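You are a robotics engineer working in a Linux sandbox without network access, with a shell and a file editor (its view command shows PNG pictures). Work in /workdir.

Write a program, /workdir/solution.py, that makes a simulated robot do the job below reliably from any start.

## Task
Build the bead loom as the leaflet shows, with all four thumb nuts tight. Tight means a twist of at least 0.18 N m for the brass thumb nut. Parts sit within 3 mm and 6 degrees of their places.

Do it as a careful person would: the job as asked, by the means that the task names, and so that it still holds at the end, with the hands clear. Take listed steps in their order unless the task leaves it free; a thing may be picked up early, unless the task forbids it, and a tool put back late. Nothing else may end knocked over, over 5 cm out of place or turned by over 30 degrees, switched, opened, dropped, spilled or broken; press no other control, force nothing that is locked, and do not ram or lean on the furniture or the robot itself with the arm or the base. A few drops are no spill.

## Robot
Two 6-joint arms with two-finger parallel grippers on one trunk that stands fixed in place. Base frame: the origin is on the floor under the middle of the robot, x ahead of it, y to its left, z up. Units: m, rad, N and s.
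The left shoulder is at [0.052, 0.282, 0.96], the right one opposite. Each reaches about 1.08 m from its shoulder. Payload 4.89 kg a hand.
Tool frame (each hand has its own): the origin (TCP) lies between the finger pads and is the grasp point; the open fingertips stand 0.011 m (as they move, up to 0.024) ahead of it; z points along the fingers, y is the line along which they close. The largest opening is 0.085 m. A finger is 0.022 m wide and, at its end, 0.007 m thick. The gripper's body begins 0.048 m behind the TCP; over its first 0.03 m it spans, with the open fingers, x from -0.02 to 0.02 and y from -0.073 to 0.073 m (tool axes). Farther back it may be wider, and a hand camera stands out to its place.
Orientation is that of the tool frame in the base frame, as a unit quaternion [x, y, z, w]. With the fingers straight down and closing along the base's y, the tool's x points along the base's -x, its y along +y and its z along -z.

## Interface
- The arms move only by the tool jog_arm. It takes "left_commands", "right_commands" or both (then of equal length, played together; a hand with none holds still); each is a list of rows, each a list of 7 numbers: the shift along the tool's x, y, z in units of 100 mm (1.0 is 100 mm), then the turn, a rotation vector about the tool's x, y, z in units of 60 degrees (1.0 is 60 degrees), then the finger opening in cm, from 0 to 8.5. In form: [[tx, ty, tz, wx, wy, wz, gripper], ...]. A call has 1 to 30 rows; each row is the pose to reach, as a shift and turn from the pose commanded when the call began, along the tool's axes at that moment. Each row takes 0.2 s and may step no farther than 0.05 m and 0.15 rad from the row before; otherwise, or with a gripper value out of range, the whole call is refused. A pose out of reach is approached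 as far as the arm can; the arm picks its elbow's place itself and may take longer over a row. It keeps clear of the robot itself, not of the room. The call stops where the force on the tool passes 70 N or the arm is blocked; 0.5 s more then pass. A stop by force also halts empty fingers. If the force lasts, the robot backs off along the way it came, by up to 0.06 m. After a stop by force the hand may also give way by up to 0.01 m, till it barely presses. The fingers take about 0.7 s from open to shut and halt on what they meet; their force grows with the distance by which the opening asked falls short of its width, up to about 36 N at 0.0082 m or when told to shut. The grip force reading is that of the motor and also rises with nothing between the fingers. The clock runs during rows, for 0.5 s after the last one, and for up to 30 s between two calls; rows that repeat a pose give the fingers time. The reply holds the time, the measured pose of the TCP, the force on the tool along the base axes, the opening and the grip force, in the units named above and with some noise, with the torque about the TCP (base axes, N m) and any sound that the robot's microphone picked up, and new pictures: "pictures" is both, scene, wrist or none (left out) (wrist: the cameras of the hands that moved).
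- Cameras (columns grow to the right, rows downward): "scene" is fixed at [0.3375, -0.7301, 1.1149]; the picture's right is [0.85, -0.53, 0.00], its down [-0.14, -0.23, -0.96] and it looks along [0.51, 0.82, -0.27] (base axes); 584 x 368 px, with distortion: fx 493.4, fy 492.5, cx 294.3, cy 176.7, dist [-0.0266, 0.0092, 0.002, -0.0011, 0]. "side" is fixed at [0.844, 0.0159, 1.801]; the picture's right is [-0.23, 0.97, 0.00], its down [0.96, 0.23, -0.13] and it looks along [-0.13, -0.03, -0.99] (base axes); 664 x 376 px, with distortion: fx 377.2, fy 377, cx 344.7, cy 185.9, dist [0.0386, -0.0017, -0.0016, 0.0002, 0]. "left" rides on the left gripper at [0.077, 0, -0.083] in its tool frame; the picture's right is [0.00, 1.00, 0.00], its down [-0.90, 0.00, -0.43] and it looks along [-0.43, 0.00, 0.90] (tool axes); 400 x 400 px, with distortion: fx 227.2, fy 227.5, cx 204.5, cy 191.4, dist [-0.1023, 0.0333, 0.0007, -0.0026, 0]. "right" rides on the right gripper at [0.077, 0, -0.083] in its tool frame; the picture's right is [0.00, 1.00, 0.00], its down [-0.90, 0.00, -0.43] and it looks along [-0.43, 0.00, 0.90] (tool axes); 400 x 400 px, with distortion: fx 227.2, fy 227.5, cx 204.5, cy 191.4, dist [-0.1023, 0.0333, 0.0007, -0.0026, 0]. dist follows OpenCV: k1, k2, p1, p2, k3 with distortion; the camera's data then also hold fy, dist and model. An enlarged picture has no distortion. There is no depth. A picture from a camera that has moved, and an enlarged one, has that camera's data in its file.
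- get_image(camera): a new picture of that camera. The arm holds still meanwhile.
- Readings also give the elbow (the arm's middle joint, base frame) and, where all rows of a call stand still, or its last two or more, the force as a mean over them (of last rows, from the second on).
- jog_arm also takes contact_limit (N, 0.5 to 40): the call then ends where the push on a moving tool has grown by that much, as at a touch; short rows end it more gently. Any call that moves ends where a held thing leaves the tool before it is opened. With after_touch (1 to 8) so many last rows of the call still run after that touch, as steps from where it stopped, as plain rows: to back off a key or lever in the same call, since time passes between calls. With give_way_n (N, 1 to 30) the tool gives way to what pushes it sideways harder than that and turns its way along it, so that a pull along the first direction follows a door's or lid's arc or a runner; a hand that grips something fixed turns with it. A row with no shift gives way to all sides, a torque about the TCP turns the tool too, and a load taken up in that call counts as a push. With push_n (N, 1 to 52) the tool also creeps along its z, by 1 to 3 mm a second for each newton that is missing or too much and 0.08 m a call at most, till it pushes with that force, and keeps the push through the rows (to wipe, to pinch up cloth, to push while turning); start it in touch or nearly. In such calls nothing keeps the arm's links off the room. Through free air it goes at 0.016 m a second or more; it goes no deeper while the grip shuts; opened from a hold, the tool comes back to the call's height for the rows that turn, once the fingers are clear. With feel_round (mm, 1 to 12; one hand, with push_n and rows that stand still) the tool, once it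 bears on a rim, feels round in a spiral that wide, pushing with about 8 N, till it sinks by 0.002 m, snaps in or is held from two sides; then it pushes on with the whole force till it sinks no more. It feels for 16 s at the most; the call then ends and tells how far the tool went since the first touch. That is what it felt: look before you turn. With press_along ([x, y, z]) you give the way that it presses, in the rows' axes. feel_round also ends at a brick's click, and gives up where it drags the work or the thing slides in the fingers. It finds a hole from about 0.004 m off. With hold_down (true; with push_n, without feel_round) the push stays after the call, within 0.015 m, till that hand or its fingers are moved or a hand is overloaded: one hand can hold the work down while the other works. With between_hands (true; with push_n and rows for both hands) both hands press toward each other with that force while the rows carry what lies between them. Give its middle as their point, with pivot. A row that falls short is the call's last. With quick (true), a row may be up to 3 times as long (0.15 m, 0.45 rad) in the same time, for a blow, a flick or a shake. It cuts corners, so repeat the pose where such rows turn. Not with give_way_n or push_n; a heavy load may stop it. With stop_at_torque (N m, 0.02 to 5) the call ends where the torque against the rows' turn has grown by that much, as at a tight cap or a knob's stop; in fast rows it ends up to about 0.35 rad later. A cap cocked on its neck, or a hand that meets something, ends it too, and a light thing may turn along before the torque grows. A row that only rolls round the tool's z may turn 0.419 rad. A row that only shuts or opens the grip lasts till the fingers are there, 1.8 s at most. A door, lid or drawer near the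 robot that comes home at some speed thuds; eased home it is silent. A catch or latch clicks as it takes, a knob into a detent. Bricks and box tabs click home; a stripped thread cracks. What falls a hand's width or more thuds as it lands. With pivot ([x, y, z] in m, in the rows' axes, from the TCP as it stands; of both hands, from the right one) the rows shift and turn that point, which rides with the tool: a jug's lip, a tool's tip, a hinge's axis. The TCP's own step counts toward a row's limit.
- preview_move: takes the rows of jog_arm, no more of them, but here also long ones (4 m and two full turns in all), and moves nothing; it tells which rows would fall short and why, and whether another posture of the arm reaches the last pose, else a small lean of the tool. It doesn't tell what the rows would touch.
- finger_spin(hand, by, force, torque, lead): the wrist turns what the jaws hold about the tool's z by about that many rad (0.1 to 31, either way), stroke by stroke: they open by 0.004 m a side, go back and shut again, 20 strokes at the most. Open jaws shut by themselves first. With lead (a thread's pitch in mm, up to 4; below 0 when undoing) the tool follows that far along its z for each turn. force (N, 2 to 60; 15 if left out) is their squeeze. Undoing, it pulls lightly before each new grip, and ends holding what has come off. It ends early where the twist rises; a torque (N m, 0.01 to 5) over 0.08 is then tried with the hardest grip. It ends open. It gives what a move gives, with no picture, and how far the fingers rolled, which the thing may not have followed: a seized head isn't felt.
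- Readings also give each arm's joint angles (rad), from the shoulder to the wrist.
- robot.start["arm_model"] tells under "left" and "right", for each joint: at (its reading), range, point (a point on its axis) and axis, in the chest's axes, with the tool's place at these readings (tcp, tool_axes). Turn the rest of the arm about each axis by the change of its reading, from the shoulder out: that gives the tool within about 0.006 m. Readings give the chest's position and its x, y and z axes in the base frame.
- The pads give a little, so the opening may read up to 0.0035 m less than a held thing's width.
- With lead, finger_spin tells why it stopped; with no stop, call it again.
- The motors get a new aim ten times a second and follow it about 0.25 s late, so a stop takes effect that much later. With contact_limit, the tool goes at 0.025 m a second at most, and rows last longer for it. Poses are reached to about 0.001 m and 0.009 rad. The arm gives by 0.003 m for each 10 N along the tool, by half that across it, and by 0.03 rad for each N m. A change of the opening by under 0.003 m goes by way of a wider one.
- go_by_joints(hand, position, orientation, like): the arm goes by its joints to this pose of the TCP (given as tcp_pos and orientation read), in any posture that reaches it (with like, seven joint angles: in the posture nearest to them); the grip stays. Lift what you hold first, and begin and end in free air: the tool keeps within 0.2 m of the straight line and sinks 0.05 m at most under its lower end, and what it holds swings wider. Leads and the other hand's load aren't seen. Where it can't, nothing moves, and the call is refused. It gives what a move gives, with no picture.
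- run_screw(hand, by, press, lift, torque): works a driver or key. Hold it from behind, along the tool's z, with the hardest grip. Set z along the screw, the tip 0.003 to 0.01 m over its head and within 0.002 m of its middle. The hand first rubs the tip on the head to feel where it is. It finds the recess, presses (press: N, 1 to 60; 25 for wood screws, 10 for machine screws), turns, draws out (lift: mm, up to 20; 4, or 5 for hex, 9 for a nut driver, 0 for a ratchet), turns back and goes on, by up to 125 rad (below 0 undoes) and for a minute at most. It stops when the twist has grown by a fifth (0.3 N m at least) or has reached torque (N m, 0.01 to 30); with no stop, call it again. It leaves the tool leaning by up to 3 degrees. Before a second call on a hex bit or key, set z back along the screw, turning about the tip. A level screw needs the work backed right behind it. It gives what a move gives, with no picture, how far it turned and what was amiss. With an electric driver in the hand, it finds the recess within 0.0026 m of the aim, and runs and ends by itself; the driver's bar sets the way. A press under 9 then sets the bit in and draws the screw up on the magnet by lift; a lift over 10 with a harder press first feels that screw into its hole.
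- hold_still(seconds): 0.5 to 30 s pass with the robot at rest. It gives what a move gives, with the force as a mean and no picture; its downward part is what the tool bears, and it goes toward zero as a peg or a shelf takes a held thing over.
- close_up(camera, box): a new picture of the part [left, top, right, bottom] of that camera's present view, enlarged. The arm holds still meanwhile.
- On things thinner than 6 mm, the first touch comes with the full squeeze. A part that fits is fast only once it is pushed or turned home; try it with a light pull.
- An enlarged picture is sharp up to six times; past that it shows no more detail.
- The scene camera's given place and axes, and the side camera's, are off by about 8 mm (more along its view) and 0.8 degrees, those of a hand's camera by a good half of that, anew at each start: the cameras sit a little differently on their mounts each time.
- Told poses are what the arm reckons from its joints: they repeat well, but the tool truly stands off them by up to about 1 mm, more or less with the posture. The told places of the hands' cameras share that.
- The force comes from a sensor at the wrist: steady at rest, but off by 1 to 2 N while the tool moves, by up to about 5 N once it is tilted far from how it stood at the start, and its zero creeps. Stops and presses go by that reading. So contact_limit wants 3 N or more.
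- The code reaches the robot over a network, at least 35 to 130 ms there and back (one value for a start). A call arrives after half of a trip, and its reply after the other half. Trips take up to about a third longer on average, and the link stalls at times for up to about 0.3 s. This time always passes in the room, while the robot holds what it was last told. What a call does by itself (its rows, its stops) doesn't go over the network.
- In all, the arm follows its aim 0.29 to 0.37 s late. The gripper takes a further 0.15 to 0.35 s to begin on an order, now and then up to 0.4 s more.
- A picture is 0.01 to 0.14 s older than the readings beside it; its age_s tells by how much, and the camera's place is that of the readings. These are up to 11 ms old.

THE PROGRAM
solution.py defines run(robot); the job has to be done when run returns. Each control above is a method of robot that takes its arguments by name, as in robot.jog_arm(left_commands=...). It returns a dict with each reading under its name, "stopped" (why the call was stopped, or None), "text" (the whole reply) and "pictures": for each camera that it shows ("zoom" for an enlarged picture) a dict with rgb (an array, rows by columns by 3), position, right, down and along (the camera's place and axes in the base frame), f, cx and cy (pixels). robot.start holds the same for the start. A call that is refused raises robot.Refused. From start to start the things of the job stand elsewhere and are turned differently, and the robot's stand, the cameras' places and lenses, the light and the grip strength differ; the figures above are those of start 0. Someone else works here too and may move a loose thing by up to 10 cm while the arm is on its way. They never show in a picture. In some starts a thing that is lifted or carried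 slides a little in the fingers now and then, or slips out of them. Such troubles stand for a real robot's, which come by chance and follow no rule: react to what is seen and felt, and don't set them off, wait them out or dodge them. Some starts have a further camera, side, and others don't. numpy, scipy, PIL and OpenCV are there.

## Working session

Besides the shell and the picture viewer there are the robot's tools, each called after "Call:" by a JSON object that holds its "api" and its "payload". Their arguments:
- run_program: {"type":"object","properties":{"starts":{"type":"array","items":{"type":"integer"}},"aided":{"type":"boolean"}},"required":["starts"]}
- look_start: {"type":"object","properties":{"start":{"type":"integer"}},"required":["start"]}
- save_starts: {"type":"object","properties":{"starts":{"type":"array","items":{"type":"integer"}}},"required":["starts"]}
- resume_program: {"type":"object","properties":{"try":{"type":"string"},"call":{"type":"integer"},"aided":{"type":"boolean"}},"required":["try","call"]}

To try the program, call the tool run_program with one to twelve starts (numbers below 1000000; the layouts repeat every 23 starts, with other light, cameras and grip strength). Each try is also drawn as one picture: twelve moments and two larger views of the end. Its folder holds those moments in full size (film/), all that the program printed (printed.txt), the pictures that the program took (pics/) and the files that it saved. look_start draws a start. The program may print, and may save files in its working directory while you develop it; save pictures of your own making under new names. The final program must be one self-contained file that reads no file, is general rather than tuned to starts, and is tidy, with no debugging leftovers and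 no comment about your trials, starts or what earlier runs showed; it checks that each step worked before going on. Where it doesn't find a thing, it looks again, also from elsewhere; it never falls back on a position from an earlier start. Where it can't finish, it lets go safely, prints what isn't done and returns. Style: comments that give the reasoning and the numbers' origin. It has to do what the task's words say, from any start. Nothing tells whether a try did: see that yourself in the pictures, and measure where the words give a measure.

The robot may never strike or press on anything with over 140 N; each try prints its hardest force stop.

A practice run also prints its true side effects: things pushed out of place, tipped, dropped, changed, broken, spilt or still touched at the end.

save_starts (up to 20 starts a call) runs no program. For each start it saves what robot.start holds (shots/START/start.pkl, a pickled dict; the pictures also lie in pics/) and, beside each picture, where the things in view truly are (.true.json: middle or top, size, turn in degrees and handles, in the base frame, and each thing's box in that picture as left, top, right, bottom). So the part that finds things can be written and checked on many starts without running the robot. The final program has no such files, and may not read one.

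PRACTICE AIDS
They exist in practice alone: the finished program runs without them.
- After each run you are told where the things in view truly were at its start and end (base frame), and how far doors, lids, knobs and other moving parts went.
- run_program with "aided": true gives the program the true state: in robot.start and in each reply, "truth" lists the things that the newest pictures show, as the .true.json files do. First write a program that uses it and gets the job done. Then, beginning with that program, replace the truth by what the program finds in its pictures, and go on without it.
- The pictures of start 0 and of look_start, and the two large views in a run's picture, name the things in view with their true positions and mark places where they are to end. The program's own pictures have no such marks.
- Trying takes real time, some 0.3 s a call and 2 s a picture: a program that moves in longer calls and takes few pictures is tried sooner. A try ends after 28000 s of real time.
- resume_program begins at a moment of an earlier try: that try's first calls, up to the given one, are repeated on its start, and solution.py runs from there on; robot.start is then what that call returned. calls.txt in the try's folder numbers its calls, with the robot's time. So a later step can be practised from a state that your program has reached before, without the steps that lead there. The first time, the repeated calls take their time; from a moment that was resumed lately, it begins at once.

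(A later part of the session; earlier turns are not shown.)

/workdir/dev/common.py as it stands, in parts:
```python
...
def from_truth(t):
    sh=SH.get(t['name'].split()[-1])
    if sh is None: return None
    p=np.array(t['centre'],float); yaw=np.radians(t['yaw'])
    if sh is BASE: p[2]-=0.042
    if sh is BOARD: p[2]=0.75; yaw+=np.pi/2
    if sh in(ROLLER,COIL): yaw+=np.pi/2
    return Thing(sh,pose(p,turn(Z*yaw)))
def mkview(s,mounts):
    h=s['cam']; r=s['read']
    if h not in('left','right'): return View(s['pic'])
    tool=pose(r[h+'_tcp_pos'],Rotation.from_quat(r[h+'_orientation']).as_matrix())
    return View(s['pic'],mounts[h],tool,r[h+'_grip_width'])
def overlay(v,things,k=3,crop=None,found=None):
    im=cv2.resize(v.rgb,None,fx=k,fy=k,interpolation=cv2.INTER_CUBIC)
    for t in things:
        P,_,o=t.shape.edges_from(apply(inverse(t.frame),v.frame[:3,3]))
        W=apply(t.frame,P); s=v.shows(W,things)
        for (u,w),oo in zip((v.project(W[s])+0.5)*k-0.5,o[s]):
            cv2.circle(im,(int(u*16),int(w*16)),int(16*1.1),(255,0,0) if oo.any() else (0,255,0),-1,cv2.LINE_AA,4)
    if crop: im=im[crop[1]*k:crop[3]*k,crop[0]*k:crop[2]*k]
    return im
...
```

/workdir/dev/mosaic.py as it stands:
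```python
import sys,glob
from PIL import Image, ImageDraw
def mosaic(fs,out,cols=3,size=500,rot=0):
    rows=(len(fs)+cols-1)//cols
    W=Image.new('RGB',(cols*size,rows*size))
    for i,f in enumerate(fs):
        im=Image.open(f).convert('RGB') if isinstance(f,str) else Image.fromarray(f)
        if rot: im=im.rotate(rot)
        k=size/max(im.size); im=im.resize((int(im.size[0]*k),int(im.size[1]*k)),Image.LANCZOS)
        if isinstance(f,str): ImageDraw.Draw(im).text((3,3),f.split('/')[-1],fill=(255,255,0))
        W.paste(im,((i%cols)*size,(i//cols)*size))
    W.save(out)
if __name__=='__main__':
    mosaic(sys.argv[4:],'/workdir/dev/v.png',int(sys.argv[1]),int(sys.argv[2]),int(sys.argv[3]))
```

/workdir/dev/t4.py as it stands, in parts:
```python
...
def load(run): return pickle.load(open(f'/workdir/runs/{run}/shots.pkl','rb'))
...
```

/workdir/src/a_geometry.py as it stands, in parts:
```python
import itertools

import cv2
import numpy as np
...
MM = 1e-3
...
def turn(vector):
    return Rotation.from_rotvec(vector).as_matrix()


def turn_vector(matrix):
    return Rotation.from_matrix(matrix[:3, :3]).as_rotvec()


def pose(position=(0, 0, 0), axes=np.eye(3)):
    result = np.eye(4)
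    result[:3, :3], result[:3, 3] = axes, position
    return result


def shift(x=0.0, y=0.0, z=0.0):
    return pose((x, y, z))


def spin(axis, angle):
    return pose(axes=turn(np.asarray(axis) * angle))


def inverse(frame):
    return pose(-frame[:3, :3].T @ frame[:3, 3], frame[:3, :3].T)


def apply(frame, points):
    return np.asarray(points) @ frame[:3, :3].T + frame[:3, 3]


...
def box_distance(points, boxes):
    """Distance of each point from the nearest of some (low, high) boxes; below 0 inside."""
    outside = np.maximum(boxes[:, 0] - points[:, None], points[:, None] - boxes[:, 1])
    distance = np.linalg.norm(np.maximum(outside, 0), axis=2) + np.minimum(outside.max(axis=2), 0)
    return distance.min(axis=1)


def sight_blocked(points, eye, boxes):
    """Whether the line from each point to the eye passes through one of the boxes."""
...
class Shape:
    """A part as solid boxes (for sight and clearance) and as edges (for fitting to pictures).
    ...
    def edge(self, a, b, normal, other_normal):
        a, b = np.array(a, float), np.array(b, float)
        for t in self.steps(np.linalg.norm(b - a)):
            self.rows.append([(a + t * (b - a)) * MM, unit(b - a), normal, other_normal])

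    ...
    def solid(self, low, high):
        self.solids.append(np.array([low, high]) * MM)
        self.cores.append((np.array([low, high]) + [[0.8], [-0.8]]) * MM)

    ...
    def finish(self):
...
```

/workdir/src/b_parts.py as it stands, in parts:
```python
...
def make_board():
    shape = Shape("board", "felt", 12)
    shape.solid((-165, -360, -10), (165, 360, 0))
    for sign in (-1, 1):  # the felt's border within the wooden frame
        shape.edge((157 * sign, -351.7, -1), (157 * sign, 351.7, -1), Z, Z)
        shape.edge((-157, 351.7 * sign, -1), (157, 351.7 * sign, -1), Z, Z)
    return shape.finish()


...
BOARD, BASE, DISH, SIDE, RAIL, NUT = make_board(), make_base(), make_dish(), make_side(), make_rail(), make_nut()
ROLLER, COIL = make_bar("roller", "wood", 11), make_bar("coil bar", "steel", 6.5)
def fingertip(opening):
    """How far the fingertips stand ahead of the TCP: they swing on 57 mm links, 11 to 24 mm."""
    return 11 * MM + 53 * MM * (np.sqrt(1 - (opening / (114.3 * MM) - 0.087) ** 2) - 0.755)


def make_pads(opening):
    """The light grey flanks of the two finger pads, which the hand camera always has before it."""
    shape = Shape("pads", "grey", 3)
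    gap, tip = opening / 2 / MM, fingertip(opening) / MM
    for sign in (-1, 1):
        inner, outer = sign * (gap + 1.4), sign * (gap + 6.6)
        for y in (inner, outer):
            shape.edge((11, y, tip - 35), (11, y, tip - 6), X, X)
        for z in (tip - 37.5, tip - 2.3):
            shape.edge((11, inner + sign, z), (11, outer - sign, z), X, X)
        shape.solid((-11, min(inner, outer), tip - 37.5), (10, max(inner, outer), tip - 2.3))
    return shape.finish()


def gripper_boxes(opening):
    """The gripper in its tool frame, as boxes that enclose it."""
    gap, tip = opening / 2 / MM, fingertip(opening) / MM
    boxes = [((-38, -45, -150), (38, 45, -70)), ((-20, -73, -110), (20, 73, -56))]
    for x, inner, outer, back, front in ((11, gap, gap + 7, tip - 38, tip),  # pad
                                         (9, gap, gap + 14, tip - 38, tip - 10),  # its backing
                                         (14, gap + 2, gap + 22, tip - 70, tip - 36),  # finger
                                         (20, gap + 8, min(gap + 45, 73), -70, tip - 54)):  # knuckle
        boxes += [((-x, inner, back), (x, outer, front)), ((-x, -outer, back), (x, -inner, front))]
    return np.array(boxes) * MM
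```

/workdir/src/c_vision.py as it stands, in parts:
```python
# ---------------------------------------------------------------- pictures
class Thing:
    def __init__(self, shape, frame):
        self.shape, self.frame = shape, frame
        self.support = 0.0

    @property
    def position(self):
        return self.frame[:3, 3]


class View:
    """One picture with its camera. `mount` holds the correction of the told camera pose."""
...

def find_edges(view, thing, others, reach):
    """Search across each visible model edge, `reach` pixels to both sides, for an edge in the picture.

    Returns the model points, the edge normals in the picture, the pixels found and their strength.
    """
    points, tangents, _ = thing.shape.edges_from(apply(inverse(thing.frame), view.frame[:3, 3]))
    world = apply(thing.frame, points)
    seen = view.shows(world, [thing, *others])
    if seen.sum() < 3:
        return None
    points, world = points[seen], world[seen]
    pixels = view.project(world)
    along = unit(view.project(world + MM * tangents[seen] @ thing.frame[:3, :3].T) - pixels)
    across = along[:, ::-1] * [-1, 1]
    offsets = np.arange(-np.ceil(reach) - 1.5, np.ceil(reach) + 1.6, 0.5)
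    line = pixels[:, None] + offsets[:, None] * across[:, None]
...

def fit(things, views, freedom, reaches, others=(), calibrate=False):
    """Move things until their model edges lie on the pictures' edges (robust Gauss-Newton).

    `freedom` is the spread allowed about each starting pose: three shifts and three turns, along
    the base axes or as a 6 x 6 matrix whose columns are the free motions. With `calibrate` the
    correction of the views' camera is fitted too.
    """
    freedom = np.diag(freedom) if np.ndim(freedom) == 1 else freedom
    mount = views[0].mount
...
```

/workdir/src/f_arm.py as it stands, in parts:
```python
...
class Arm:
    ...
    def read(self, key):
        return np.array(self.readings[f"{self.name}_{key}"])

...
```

View /workdir/dev/v.png

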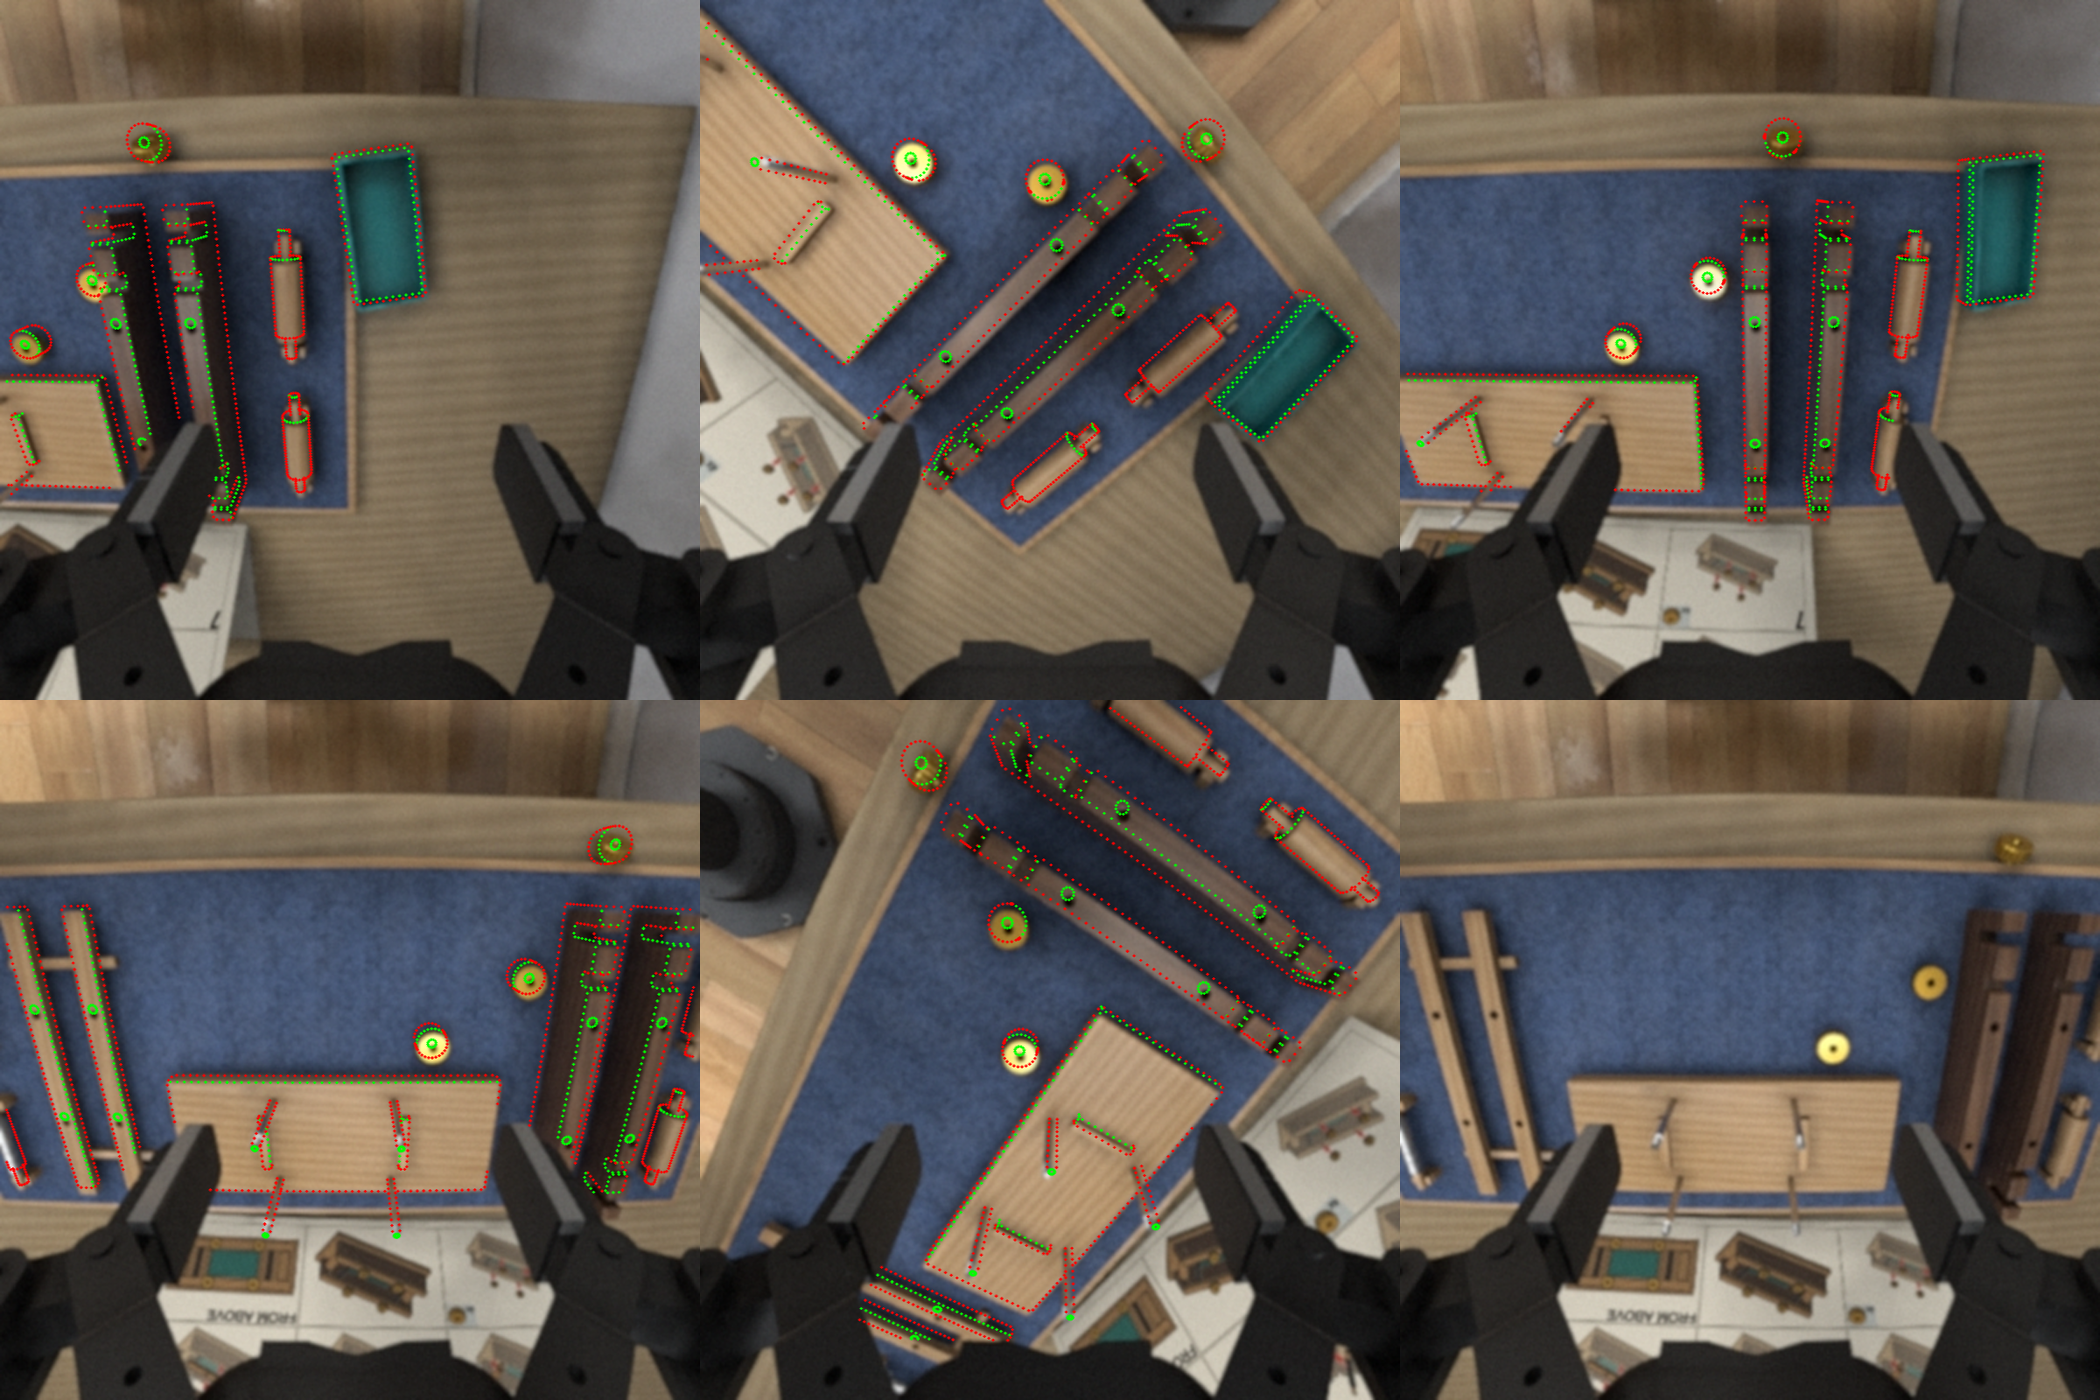

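```bash
cd /workdir/dev && cat > t7.py <<'E'
from common import *
ims=[]
for n in (0,2,5,7,11,17):
    s=pickle.load(open(f'/workdir/shots/{n}/start.pkl','rb'))
    for h in('left','right'):
        tool=pose(s[h+'_tcp_pos'],Rotation.from_quat(s[h+'_orientation']).as_matrix())
        v=View(s['pictures'][h],None,None,0.085)
        v.rgb=(255*(v.rgb/255.)**0.55).astype(np.uint8)
        ims.append(overlay(v,[Thing(make_pads(0.085),tool)],4,crop=(30,215,160,345)))
mosaic(ims,'v.png',4,480)
E
python3 t7.py
```

```text
(no output)
```

View /workdir/dev/v.png

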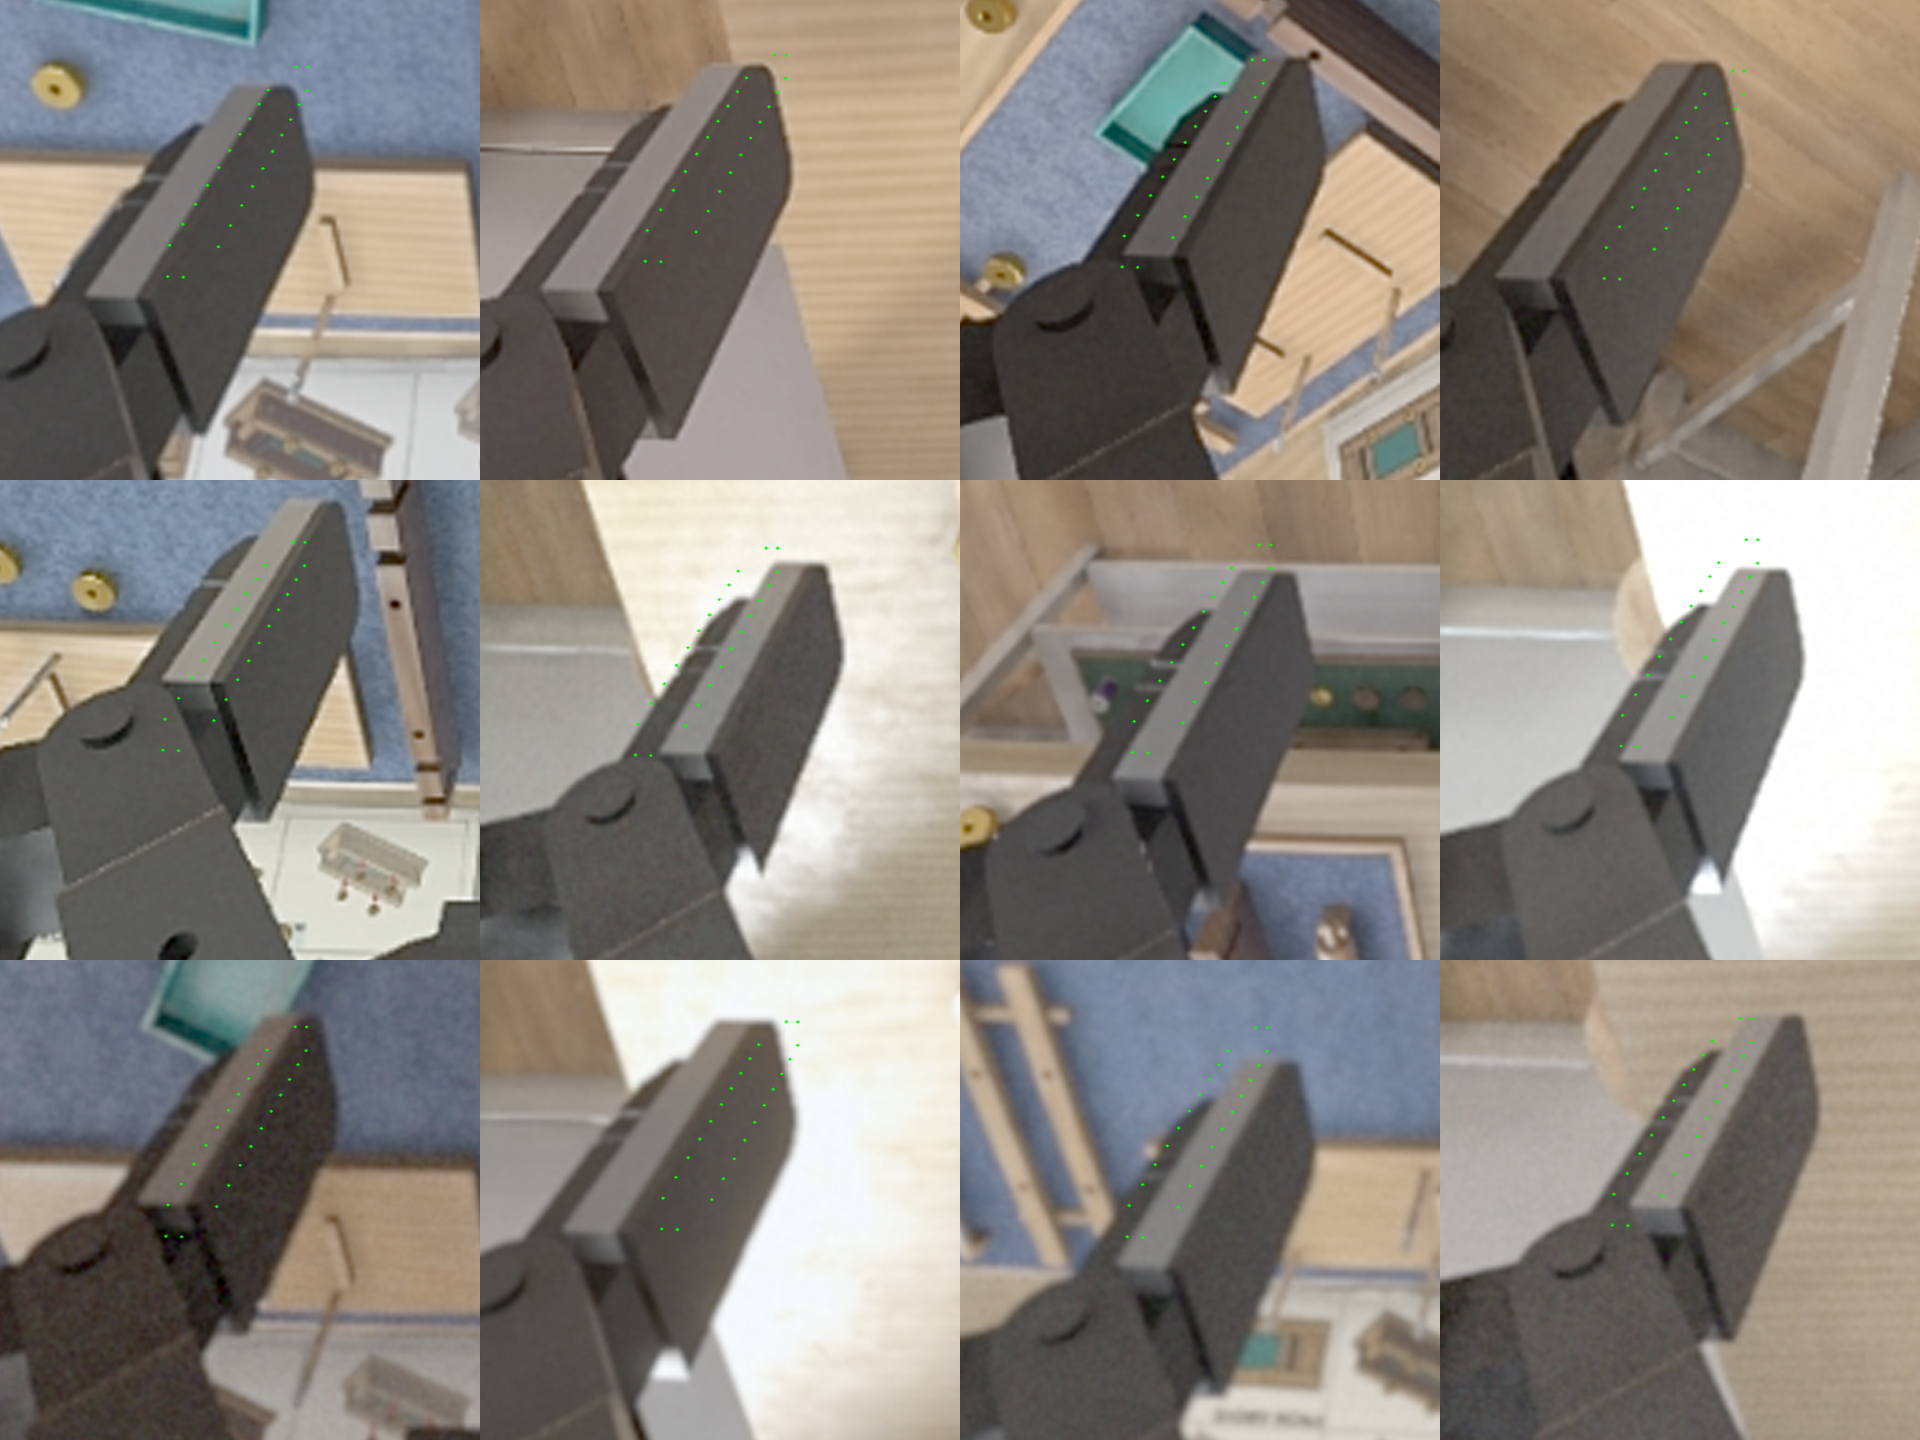

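```bash
cd /workdir && python3 - <<'E'
s=open('src/c_vision.py').read()
a=s.index('class Thing:'); b=s.index('def find_edges')
new='''# Mean and spread of each material's colour, measured against the felt in the same picture, which
# cancels exposure and colour cast: redness ln(R/G), yellowness -ln(B/G) - 1.3 redness, ln brightness.
MATERIALS = {
    "felt": ((0.0, 0.0, -0.1), (0.06, 0.05, 0.4)),
    "teal": ((-0.5, 0.9, 0.0), (0.25, 0.35, 0.5)),
    "brass": ((0.36, 0.52, 0.3), (0.09, 0.14, 0.55)),
    "dark": ((0.35, -0.1, -0.35), (0.1, 0.055, 0.55)),
    "wood": ((0.36, 0.06, 0.5), (0.035, 0.03, 0.27)),
    "table": ((0.295, 0.105, 0.4), (0.025, 0.03, 0.4)),
    "steel": ((0.16, 0.02, 0.4), (0.04, 0.04, 0.35)),
    "black": ((0.17, 0.03, -1.2), (0.07, 0.07, 0.4)),
}


class Thing:
    def __init__(self, shape, frame):
        self.shape, self.frame = shape, frame
        self.support = 0.0

    @property
    def position(self):
        return self.frame[:3, 3]

    def distance(self, points):
        return box_distance(apply(inverse(self.frame), points), self.shape.solids)


class View:
    """One picture with its camera. `mount` holds the correction of the told camera pose."""

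    def __init__(self, picture, mount=None, hands=()):
        self.rgb = np.ascontiguousarray(picture["rgb"])
        self.image = self.rgb.astype(np.float32)
        axes = np.column_stack([picture[k] for k in ("right", "down", "along")])
        self.told = pose(picture["position"], Rotation.from_matrix(axes).as_matrix())
        self.focal = np.array([picture["f"], picture.get("fy", picture["f"])], float)
        self.centre = np.array([picture["cx"], picture["cy"]], float)
        self.dist = np.array(picture.get("dist", np.zeros(5)), float)
        self.size = np.array(self.rgb.shape[1::-1])
        self.mount, self.hands = mount or Thing(None, np.eye(4)), list(hands)

    @property
    def frame(self):
        return self.told @ self.mount.frame

    @property
    def eye(self):
        return self.frame[:3, 3]

    @cached_property
    def colours(self):
        red, green, blue = np.log(cv2.GaussianBlur(self.image, (0, 0), 0.8) + 4).transpose(2, 0, 1)
        return np.stack([red - green, green - blue - 1.3 * (red - green), (red + green + blue) / 3], axis=-1)

    @cached_property
    def blue(self):
        """Where the picture shows felt, whatever the camera's colour cast."""
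        redness, yellowness, _ = self.colours.transpose(2, 0, 1)
        blueness = -yellowness - 1.3 * redness
        return (blueness > 0.12) & (blueness - redness > 0.25)

    @cached_property
    def materials(self):
        """For each material, how likely each pixel is to show it."""
        felt = np.median(self.colours[self.blue], axis=0) if self.blue.mean() > 0.01 else (-0.17, -0.03, 4.4)
        odds = {name: np.exp(-0.5 * (((self.colours - np.float32(felt) - np.float32(mean)) / np.float32(spread)) ** 2)
                             .sum(axis=2)) / np.float32(np.prod(spread) ** 0.5)
                for name, (mean, spread) in MATERIALS.items()}
        total = sum(odds.values()) + 0.02
        return {name: value / total for name, value in odds.items()}

    def project(self, points):
        local = apply(inverse(self.frame), points)
        depth = np.maximum(local[..., 2], 1e-3)
        x, y = np.clip(local[..., 0] / depth, -3, 3), np.clip(local[..., 1] / depth, -3, 3)
        k1, k2, p1, p2, k3 = self.dist
        r2 = x * x + y * y
        radial = 1 + r2 * (k1 + r2 * (k2 + r2 * k3))
        bent = np.stack([x * radial + 2 * p1 * x * y + p2 * (r2 + 2 * x * x),
                         y * radial + p1 * (r2 + 2 * y * y) + 2 * p2 * x * y], axis=-1)
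        return bent * self.focal + self.centre

    def sample(self, image, pixels):
        return cv2.remap(image, pixels.astype(np.float32), None, cv2.INTER_LINEAR)

    def shows(self, points, things):
        """Whether points lie in the picture and are hidden by none of the things."""
        pixels = self.project(points)
        seen = ((pixels > 3) & (pixels < self.size - 4)).all(axis=1)
        for thing in things:
            if seen.any():
                back = inverse(thing.frame)
                seen[seen] = ~sight_blocked(apply(back, points[seen]), apply(back, self.eye), thing.shape.cores)
        return seen

    def uncovered(self, things):
        """A picture that is 0 on the hands and on these things and 1 elsewhere."""
        mask = np.ones(self.rgb.shape[:2], np.float32)
        for thing in (*self.hands, *things):
            for box in thing.shape.solids:
                corners = apply(thing.frame, list(itertools.product(*box.T)))
                if apply(inverse(self.frame), corners)[:, 2].min() > 0:
                    cv2.fillConvexPoly(mask, cv2.convexHull(np.int32(np.round(self.project(corners)))), 0)
        return mask


'''
s=s[:a]+new+s[b:]
s=s.replace('''def find_edges(view, thing, others, reach):''','''def find_edges(view, thing, blockers, reach):''')
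s=s.replace('''apply(inverse(thing.frame), view.frame[:3, 3]))
    world = apply(thing.frame, points)
    seen = view.shows(world, [thing, *others])''','''apply(inverse(thing.frame), view.eye))
    world = apply(thing.frame, points)
    seen = view.shows(world, blockers)''')
a=s.index('def fit(')
s=s[:a]+'''def fit(things, views, freedom, reaches, others=(), pads=None):
    """Move things until their model edges lie on the pictures' edges (robust Gauss-Newton).

    `freedom` is the spread allowed about each starting pose: three shifts and three turns, along
    the base axes or as a 6 x 6 matrix whose columns are the free motions. Given the finger `pads`
    of each view, the correction of the views' camera is fitted too.
    """
    freedom = np.diag(freedom) if np.ndim(freedom) == 1 else freedom
    mount, count = views[0].mount, len(things) + 1
    basis = np.kron(np.eye(count), freedom)
    basis[-6:, -6:] = np.diag([5 * MM] * 3 + [0.01] * 3) * bool(pads)
    moved = np.zeros(6 * count)
    blockers = [*things, *(other for other in others if other not in things)]
    for reach in reaches:
        matches = [(i, thing, view, reach, find_edges(view, thing, view.hands + blockers, reach))
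                   for i, thing in enumerate(things) for view in views]
        matches += [(-1, pad, view, 2, find_edges(view, pad, [], 2)) for pad, view in zip(pads or (), views)]
        matches = [match for match in matches if match[-1] is not None]
        for _ in range(3):
            normal, gradient, tally = np.eye(6 * count), -moved.copy(), np.zeros((count, 2))
            for i, thing, view, scale, (points, across, found, strength) in matches:
                world = apply(thing.frame, points)
                probes = view.project(world + 1e-4 * np.array([0 * X, X, Y, Z])[:, None])
                miss = ((found - probes[0]) * across).sum(axis=1)
                slope = ((probes[1:] - probes[0]) * across).sum(axis=2).T / 1e-4
                jacobian = np.zeros((len(points), count, 6))
                jacobian[:, i] = np.hstack([slope, np.cross(world - thing.position, slope)])
                local = slope @ view.frame[:3, :3]
                jacobian[:, -1] = -np.hstack([local, np.cross(apply(inverse(view.frame), world), local)])
                jacobian = jacobian.reshape(len(points), -1) @ basis
                clear = np.clip((strength - 0.04) / 0.3, 0, 1)
                weight = clear / (1 + (miss / (0.3 * scale)) ** 2) ** 2 / (0.5 * scale) ** 2
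                normal += jacobian.T @ (jacobian * weight[:, None])
                gradient += jacobian.T @ (miss * weight)
                tally[i] += ((strength > 0.08) & (np.abs(miss) < 1)).sum(), len(miss)
            step = np.linalg.solve(normal, gradient)
            moved += step
            step = (basis @ step).reshape(-1, 6)
            for thing, (hits, total), change in zip(things, tally, step):
                thing.frame = pose(thing.position + change[:3], turn(change[3:]) @ thing.frame[:3, :3])
                thing.support = hits / max(total, 20)
            mount.frame = mount.frame @ pose(step[-1, :3], turn(step[-1, 3:]))
            mount.support = tally[-1, 0] / max(tally[-1, 1], 20) if pads else mount.support


def find_pads(views, pads):
    """Shift a hand camera's mount until the pads' flanks lie on two light stripes in its pictures."""
    view = views[0]
    light = np.median([other.colours[..., 2] for other in views], axis=0)
    points, _, _, outward = pads[0].shape.rows.transpose(1, 0, 2)
    pairs = apply(inverse(view.told) @ pads[0].frame, np.stack([points - 1.2 * MM * outward, points + MM * outward]))
    shifts = np.array(list(itertools.product(range(-14, 15), repeat=3))) * MM
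    inside, outside = (view.sample(light, view.project(apply(view.frame, row - shifts[:, None]))) for row in pairs)
    # The flank is evenly lit and about half as light again as the black rubber and plastic beside it.
    score = np.clip(inside - outside, -0.1, 0.35).mean(axis=1) - 0.5 * inside.std(axis=1)
    view.mount.frame = pose(shifts[score.argmax()])
'''
open('src/c_vision.py','w').write(s)
s=open('src/a_geometry.py').read()
s=s.replace("import itertools\n","import itertools\nfrom functools import cached_property, lru_cache\n")
open('src/a_geometry.py','w').write(s)
s=open('src/b_parts.py').read()
s=s.replace("-351.7, -1), (157 * sign, 351.7, -1)","-351.7, 0), (157 * sign, 351.7, 0)").replace("351.7 * sign, -1), (157, 351.7 * sign, -1)","351.7 * sign, 0), (157, 351.7 * sign, 0)")
a=s.index('def make_pads')
s=s[:a]+'''def make_pads(opening):
    """The light grey flanks of the two finger pads, which the hand camera always has before it."""
    shape = Shape("pads", "black", 2)
    gap, tip = opening / 2 / MM, fingertip(opening) / MM
    for sign in (-1, 1):
        inner, outer = sign * (gap + 1.4), sign * (gap + 6.6)
        shape.edge((11, inner, tip - 37), (11, inner, tip - 3), X, -sign * Y)
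        shape.edge((11, outer, tip - 37), (11, outer, tip - 14), X, sign * Y)
        shape.edge((11, inner + sign, tip - 37.5), (11, outer - sign, tip - 37.5), X, -Z)
        shape.solid((-11, min(inner, outer), tip - 37.5), (10, max(inner, outer), tip))
    return shape.finish()


@lru_cache(maxsize=None)
def make_hand(millimetres):
    """The gripper at this opening, with its camera, as boxes that enclose it in the tool frame."""
    shape = Shape("hand", "black", 6)
    gap, tip = millimetres / 2, fingertip(millimetres * MM) / MM
    shape.solid((-38, -45, -150), (38, 45, -70))
    shape.solid((-20, -73, -110), (20, 73, -56))
    for x, inner, outer, back, front in ((11, gap, gap + 7, tip - 38, tip),  # pad
                                         (9, gap, gap + 14, tip - 38, tip - 10),  # its backing
                                         (14, gap + 2, gap + 22, tip - 70, tip - 36),  # finger
                                         (20, gap + 8, min(gap + 45, 73), -70, tip - 54)):  # knuckle
        shape.solid((-x, inner, back), (x, outer, front))
        shape.solid((-x, -outer, back), (x, -inner, front))
    return shape.finish()
'''
open('src/b_parts.py','w').write(s)
s=open('dev/common.py').read()
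s=s.replace("return View(s['pic'],mounts[h],tool,r[h+'_grip_width'])","v=View(s['pic'],mounts[h],[Thing(make_hand(round(r[h+'_grip_width']*1000)),tool)]); v.opening=r[h+'_grip_width']; return v")
s=s.replace("s=v.shows(W,things)","s=v.shows(W,things+v.hands if t.shape.name!='pads' else [])")
s+='''
def truths(S):
    T=[]
    for s in S:
        for t in s['truth']:
            th=from_truth(t)
            if th and th.shape is not BOARD and not any(o.shape is th.shape and np.linalg.norm(o.position-th.position)<0.01 for o in T):
                th.tilt=t['tilt'] if th.shape not in(ROLLER,COIL) else 0
                if th.shape is SIDE and th.tilt>80: th.frame=th.frame@spin(X,np.pi/2)
                T.append(th)
    rails=[t for t in T if t.shape is RAIL]
    return Thing(BOARD,pose([*np.mean([t.position[:2] for t in rails],0),0.75],rails[0].frame[:3,:3])@shift(y=0.215)),T
RUNS=sorted(glob.glob('/workdir/runs/012_*'))+['/workdir/runs/008_start13']
'''
open('dev/common.py','w').write(s)
E
cd dev && cat > t8.py <<'E'
from common import *
ims=[];D=[]
for r in RUNS:
    S=pickle.load(open(r+'/shots.pkl','rb'))
    for h in('left','right'):
        mounts={h:Thing(None,np.eye(4))}
        V=[mkview(s,mounts) for s in S if s['cam']==h]
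        if not V: continue
        board,T=truths(S); M=mounts[h]
        pads=[Thing(make_pads(v.opening),v.hands[0].frame) for v in V]
        t0=time.time(); find_pads(V,pads); c=M.position*1000
        fit([board],V,[0.01,0.01,0.01,1e-4,1e-4,0.02],[10,6,3,2],others=T,pads=pads)
        m1=M.frame.copy(); z1=board.position[2]
        use=[t for t in T if t.shape in(BASE,RAIL,SIDE) and t.tilt<5]
        fit([board]+use,V,[0.003,0.003,0.003,1e-4,1e-4,0.02],[3,2,1.5],others=T,pads=pads)
        t1=time.time()
        _,T0=truths(S); e=np.array([t.position-o.position for t,o in zip(T,T0) if t in use and t.support>0.7])
        print(r[-7:],h[0],c,m1[:3,3]*1000,np.degrees(turn_vector(m1)),'z %.1f'%(z1*1000),'|',M.position*1000,np.degrees(turn_vector(M.frame)),'z %.1f'%(board.position[2]*1000),'sup %.2f %.2f'%(M.support,board.support),'err',e.mean(0)*1000,'%.1f'%(t1-t0))
        m2=M.frame.copy()
        v=V[2]; v.rgb=(255*(v.rgb/255.)**0.55).astype(np.uint8); ims.append(overlay(v,[pads[2]],4,crop=(30,215,160,345)))
mosaic(ims,'v.png',5,380)
E
python3 t8.py
```

```text
_start1 l [-1.  0. -7.] [-1.16  0.15 -7.28] [0.03 0.22 0.08] z 750.5 | [-0.96  0.21 -7.28] [0.07 0.16 0.11] z 750.5 sup 0.85 0.99 err [0.59 0.07 0.8 ] 0.5
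_start1 r [-1.  2. -5.] [ 0.04  1.9  -5.7 ] [ 0.05 -0.62 -0.04] z 749.1 | [-0.02  1.15 -4.89] [ 0.01 -0.58 -0.06] z 748.2 sup 0.57 0.99 err [-1.49 -0.6  -1.56] 0.4
start11 l [ 4.  2. -4.] [ 4.17  1.91 -4.09] [-0.01  0.05  0.45] z 748.8 | [ 4.28  1.79 -4.25] [0.01 0.04 0.46] z 748.8 sup 0.82 0.99 err [-0.19 -0.79 -0.71] 0.4
start11 r [5. 1. 6.] [5.14 0.89 6.01] [-0.29  0.03 -0.16] z 748.7 | [4.76 1.12 5.57] [-0.3   0.15 -0.14] z 749.3 sup 0.59 0.98 err [ 0.06 -1.09  0.18] 0.4
start17 l [ 0. -4. -2.] [ 0.45 -2.94 -2.18] [ 0.61 -0.01  0.01] z 749.5 | [ 0.56 -2.97 -2.13] [ 0.69 -0.04  0.03] z 749.2 sup 0.87 0.98 err [-0.49 -1.39 -0.23] 0.4
start17 r [-2.  0. -3.] [-1.42 -0.24 -2.5 ] [-0.34 -0.42 -0.43] z 749.1 | [-1.56 -0.23 -2.47] [-0.38 -0.38 -0.42] z 749.2 sup 0.73 0.99 err [ 0.59 -1.59 -0.22] 0.5
_start2 l [-2.  1.  0.] [-1.68  0.99  0.1 ] [-0.2  -0.18 -0.31] z 749.5 | [-1.54  1.06  0.09] [-0.18 -0.2  -0.32] z 749.5 sup 0.92 0.99 err [0.44 0.32 0.02] 0.7
_start5 l [ 0.  6. -4.] [ 0.08  5.53 -3.4 ] [-0.23  0.    0.05] z 750.5 | [ 0.18  5.58 -3.33] [-0.22 -0.02  0.04] z 750.4 sup 0.88 1.00 err [ 0.21 -0.51  0.69] 0.4
_start5 r [-1. -3. -7.] [-1.7  -3.53 -7.8 ] [-0.19  0.44 -0.04] z 750.3 | [-0.74 -3.49 -7.34] [-0.18  0.32 -0.07] z 749.7 sup 0.49 0.97 err [-1.13  1.06  0.34] 0.4
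_start7 l [ 1. -3. -2.] [ 1.09 -2.98 -2.18] [ 0.11  0.06 -0.05] z 750.2 | [ 0.83 -2.96 -2.2 ] [ 0.15  0.15 -0.06] z 749.9 sup 0.85 0.99 err [ 0.75 -0.45  0.36] 0.4
_start7 r [ 2. -4. -6.] [ 1.55 -3.43 -5.71] [ 0.36  0.04 -0.34] z 750.1 | [ 1.17 -3.42 -5.9 ] [ 0.35  0.17 -0.33] z 750.3 sup 0.83 0.98 err [ 0.6  -1.45  0.45] 0.4
_start9 l [ 0. -1.  0.] [-0.9 -1.  -0. ] [-0.37  0.21 -0.47] z 749.4 | [-0.92 -0.94 -0.03] [-0.34  0.21 -0.48] z 749.4 sup 0.94 0.99 err [ 0.11 -1.   -0.31] 0.4
_start9 r [-2. -5. -6.] [-1.85 -4.34 -7.04] [0.09 0.24 0.18] z 749.8 | [-1.72 -4.24 -6.69] [0.03 0.23 0.22] z 749.9 sup 0.71 0.98 err [ 0.7  -0.34  0.6 ] 0.4
start13 l [ 3. -2. -1.] [ 2.33 -1.49 -0.67] [ 0.08 -0.06 -0.2 ] z 749.4 | [ 2.3  -1.51 -0.73] [ 0.1  -0.06 -0.19] z 749.4 sup 0.87 0.99 err [ 0.81 -1.52 -0.69] 0.4
start13 r [-3. -4. -4.] [-4.35 -4.45 -4.02] [-0.24  0.44 -0.29] z 750.2 | [-4.3  -4.1  -3.48] [-0.3   0.44 -0.28] z 750.4 sup 0.44 0.95 err [ 2.04 -0.46  0.56] 0.5
```

View /workdir/dev/v.png

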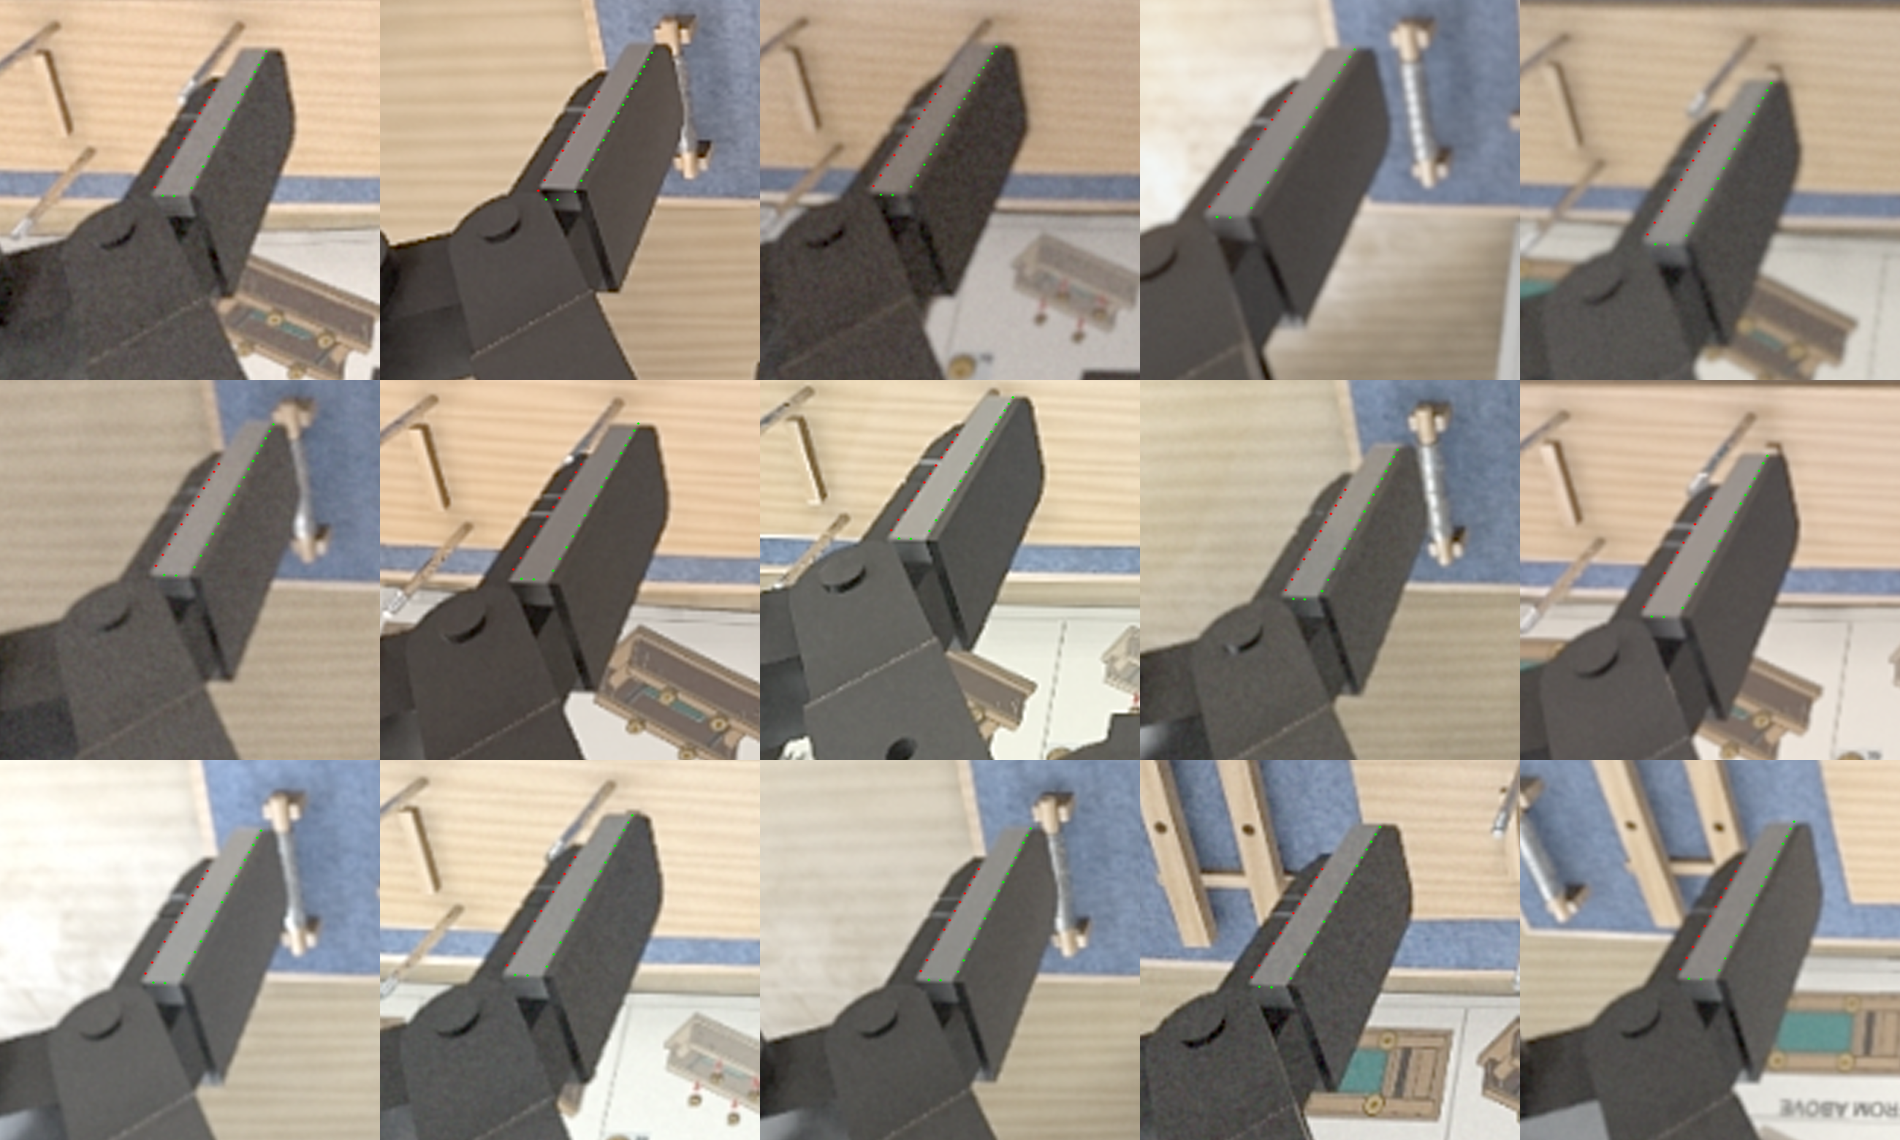

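```bash
cd /workdir/dev && cat > t9.py <<'E'
from common import *
ims=[]
for r,h in((RUNS[0],'right'),(RUNS[7],'right'),(RUNS[6],'left')):
    S=pickle.load(open(r+'/shots.pkl','rb'))
    mounts={h:Thing(None,np.eye(4))}
    V=[mkview(s,mounts) for s in S if s['cam']==h]
    board,T=truths(S); M=mounts[h]
    pads=[Thing(make_pads(v.opening),v.hands[0].frame) for v in V]
    find_pads(V,pads); fit([board],V,[0.01,0.01,0.01,1e-4,1e-4,0.02],[10,6,3,2],others=T,pads=pads)
    print([v.opening for v in V])
    for v,p in zip(V,pads):
        pts,ac,fd,st=find_edges(v,p,[],2); miss=((fd-v.project(apply(p.frame,pts)))*ac).sum(1)
        print([ (np.round(np.median(miss[a:b]),1),np.round(np.median(st[a:b]),2)) for a,b in((0,17),(17,29),(29,31),(31,48),(48,60),(60,62))].__repr__().replace('np.float64','').replace('np.float32',''))
    v=V[1]; v.rgb=(255*(v.rgb/255.)**0.55).astype(np.uint8)
    ims+=[overlay(v,[pads[1]],7,crop=(45,225,150,330)),overlay(v,[pads[1]],7,crop=(260,225,365,330))]
mosaic(ims[0::2]+ims[1::2],'v.png',3,660)
E
python3 t9.py
```

```text
[0.0853, 0.0853, 0.0853, 0.0853, 0.0853]
[((-0.3), (0.68)), ((0.2), (0.75)), ((-0.2), (0.78)), ((0.2), (0.62)), ((-0.3), (0.76)), ((-0.1), (0.51))]
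[((-0.3), (0.73)), ((0.3), (0.85)), ((-0.9), (0.11)), ((-1.1), (0.72)), ((-1.7), (0.74)), ((0.6), (0.63))]
[((-0.4), (0.69)), ((0.1), (0.66)), ((1.7), (0.81)), ((1.5), (0.67)), ((1.1), (0.81)), ((-1.8), (0.84))]
[((0.1), (0.7)), ((0.6), (0.75)), ((1.4), (0.64)), ((2.0), (0.71)), ((1.7), (0.81)), ((-1.5), (0.44))]
[((1.3), (0.03)), ((0.3), (0.13)), ((0.7), (0.23)), ((1.2), (0.14)), ((1.3), (0.04)), ((-0.7), (0.63))]
[0.0851, 0.0851, 0.0851, 0.0851, 0.0851]
[((0.2), (0.48)), ((0.7), (0.5)), ((-0.3), (0.4)), ((-0.1), (0.5)), ((-0.6), (0.48)), ((0.3), (0.25))]
[((-0.1), (0.44)), ((0.3), (0.57)), ((0.0), (0.41)), ((0.5), (0.45)), ((0.2), (0.55)), ((0.0), (0.31))]
[((-0.6), (0.44)), ((-0.1), (0.58)), ((0.5), (0.46)), ((-1.0), (0.51)), ((-1.5), (0.59)), ((-0.1), (0.26))]
[((0.1), (0.06)), ((0.1), (0.02)), ((-1.1), (0.07)), ((-2.2), (0.45)), ((0.3), (0.08)), ((0.7), (0.09))]
[((1.6), (0.48)), ((1.9), (0.6)), ((0.3), (0.17)), ((0.1), (0.1)), ((0.3), (0.02)), ((1.6), (0.15))]
[0.0851, 0.0851, 0.0851, 0.0851, 0.0851]
[((-0.7), (0.55)), ((-0.2), (0.63)), ((0.1), (0.5)), ((-0.0), (0.53)), ((-0.5), (0.56)), ((0.3), (0.58))]
[((-0.2), (0.56)), ((0.3), (0.61)), ((1.7), (0.45)), ((1.2), (0.57)), ((0.7), (0.68)), ((0.5), (0.05))]
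[((-0.1), (0.49)), ((0.5), (0.59)), ((-0.0), (0.43)), ((-0.1), (0.59)), ((-0.6), (0.6)), ((0.2), (0.4))]
[((-0.0), (0.5)), ((0.6), (0.57)), ((0.2), (0.57)), ((0.6), (0.5)), ((0.1), (0.69)), ((-0.4), (0.27))]
[((-0.0), (0.47)), ((0.6), (0.54)), ((-0.1), (0.67)), ((0.2), (0.5)), ((-0.2), (0.64)), ((-0.1), (0.18))]
```

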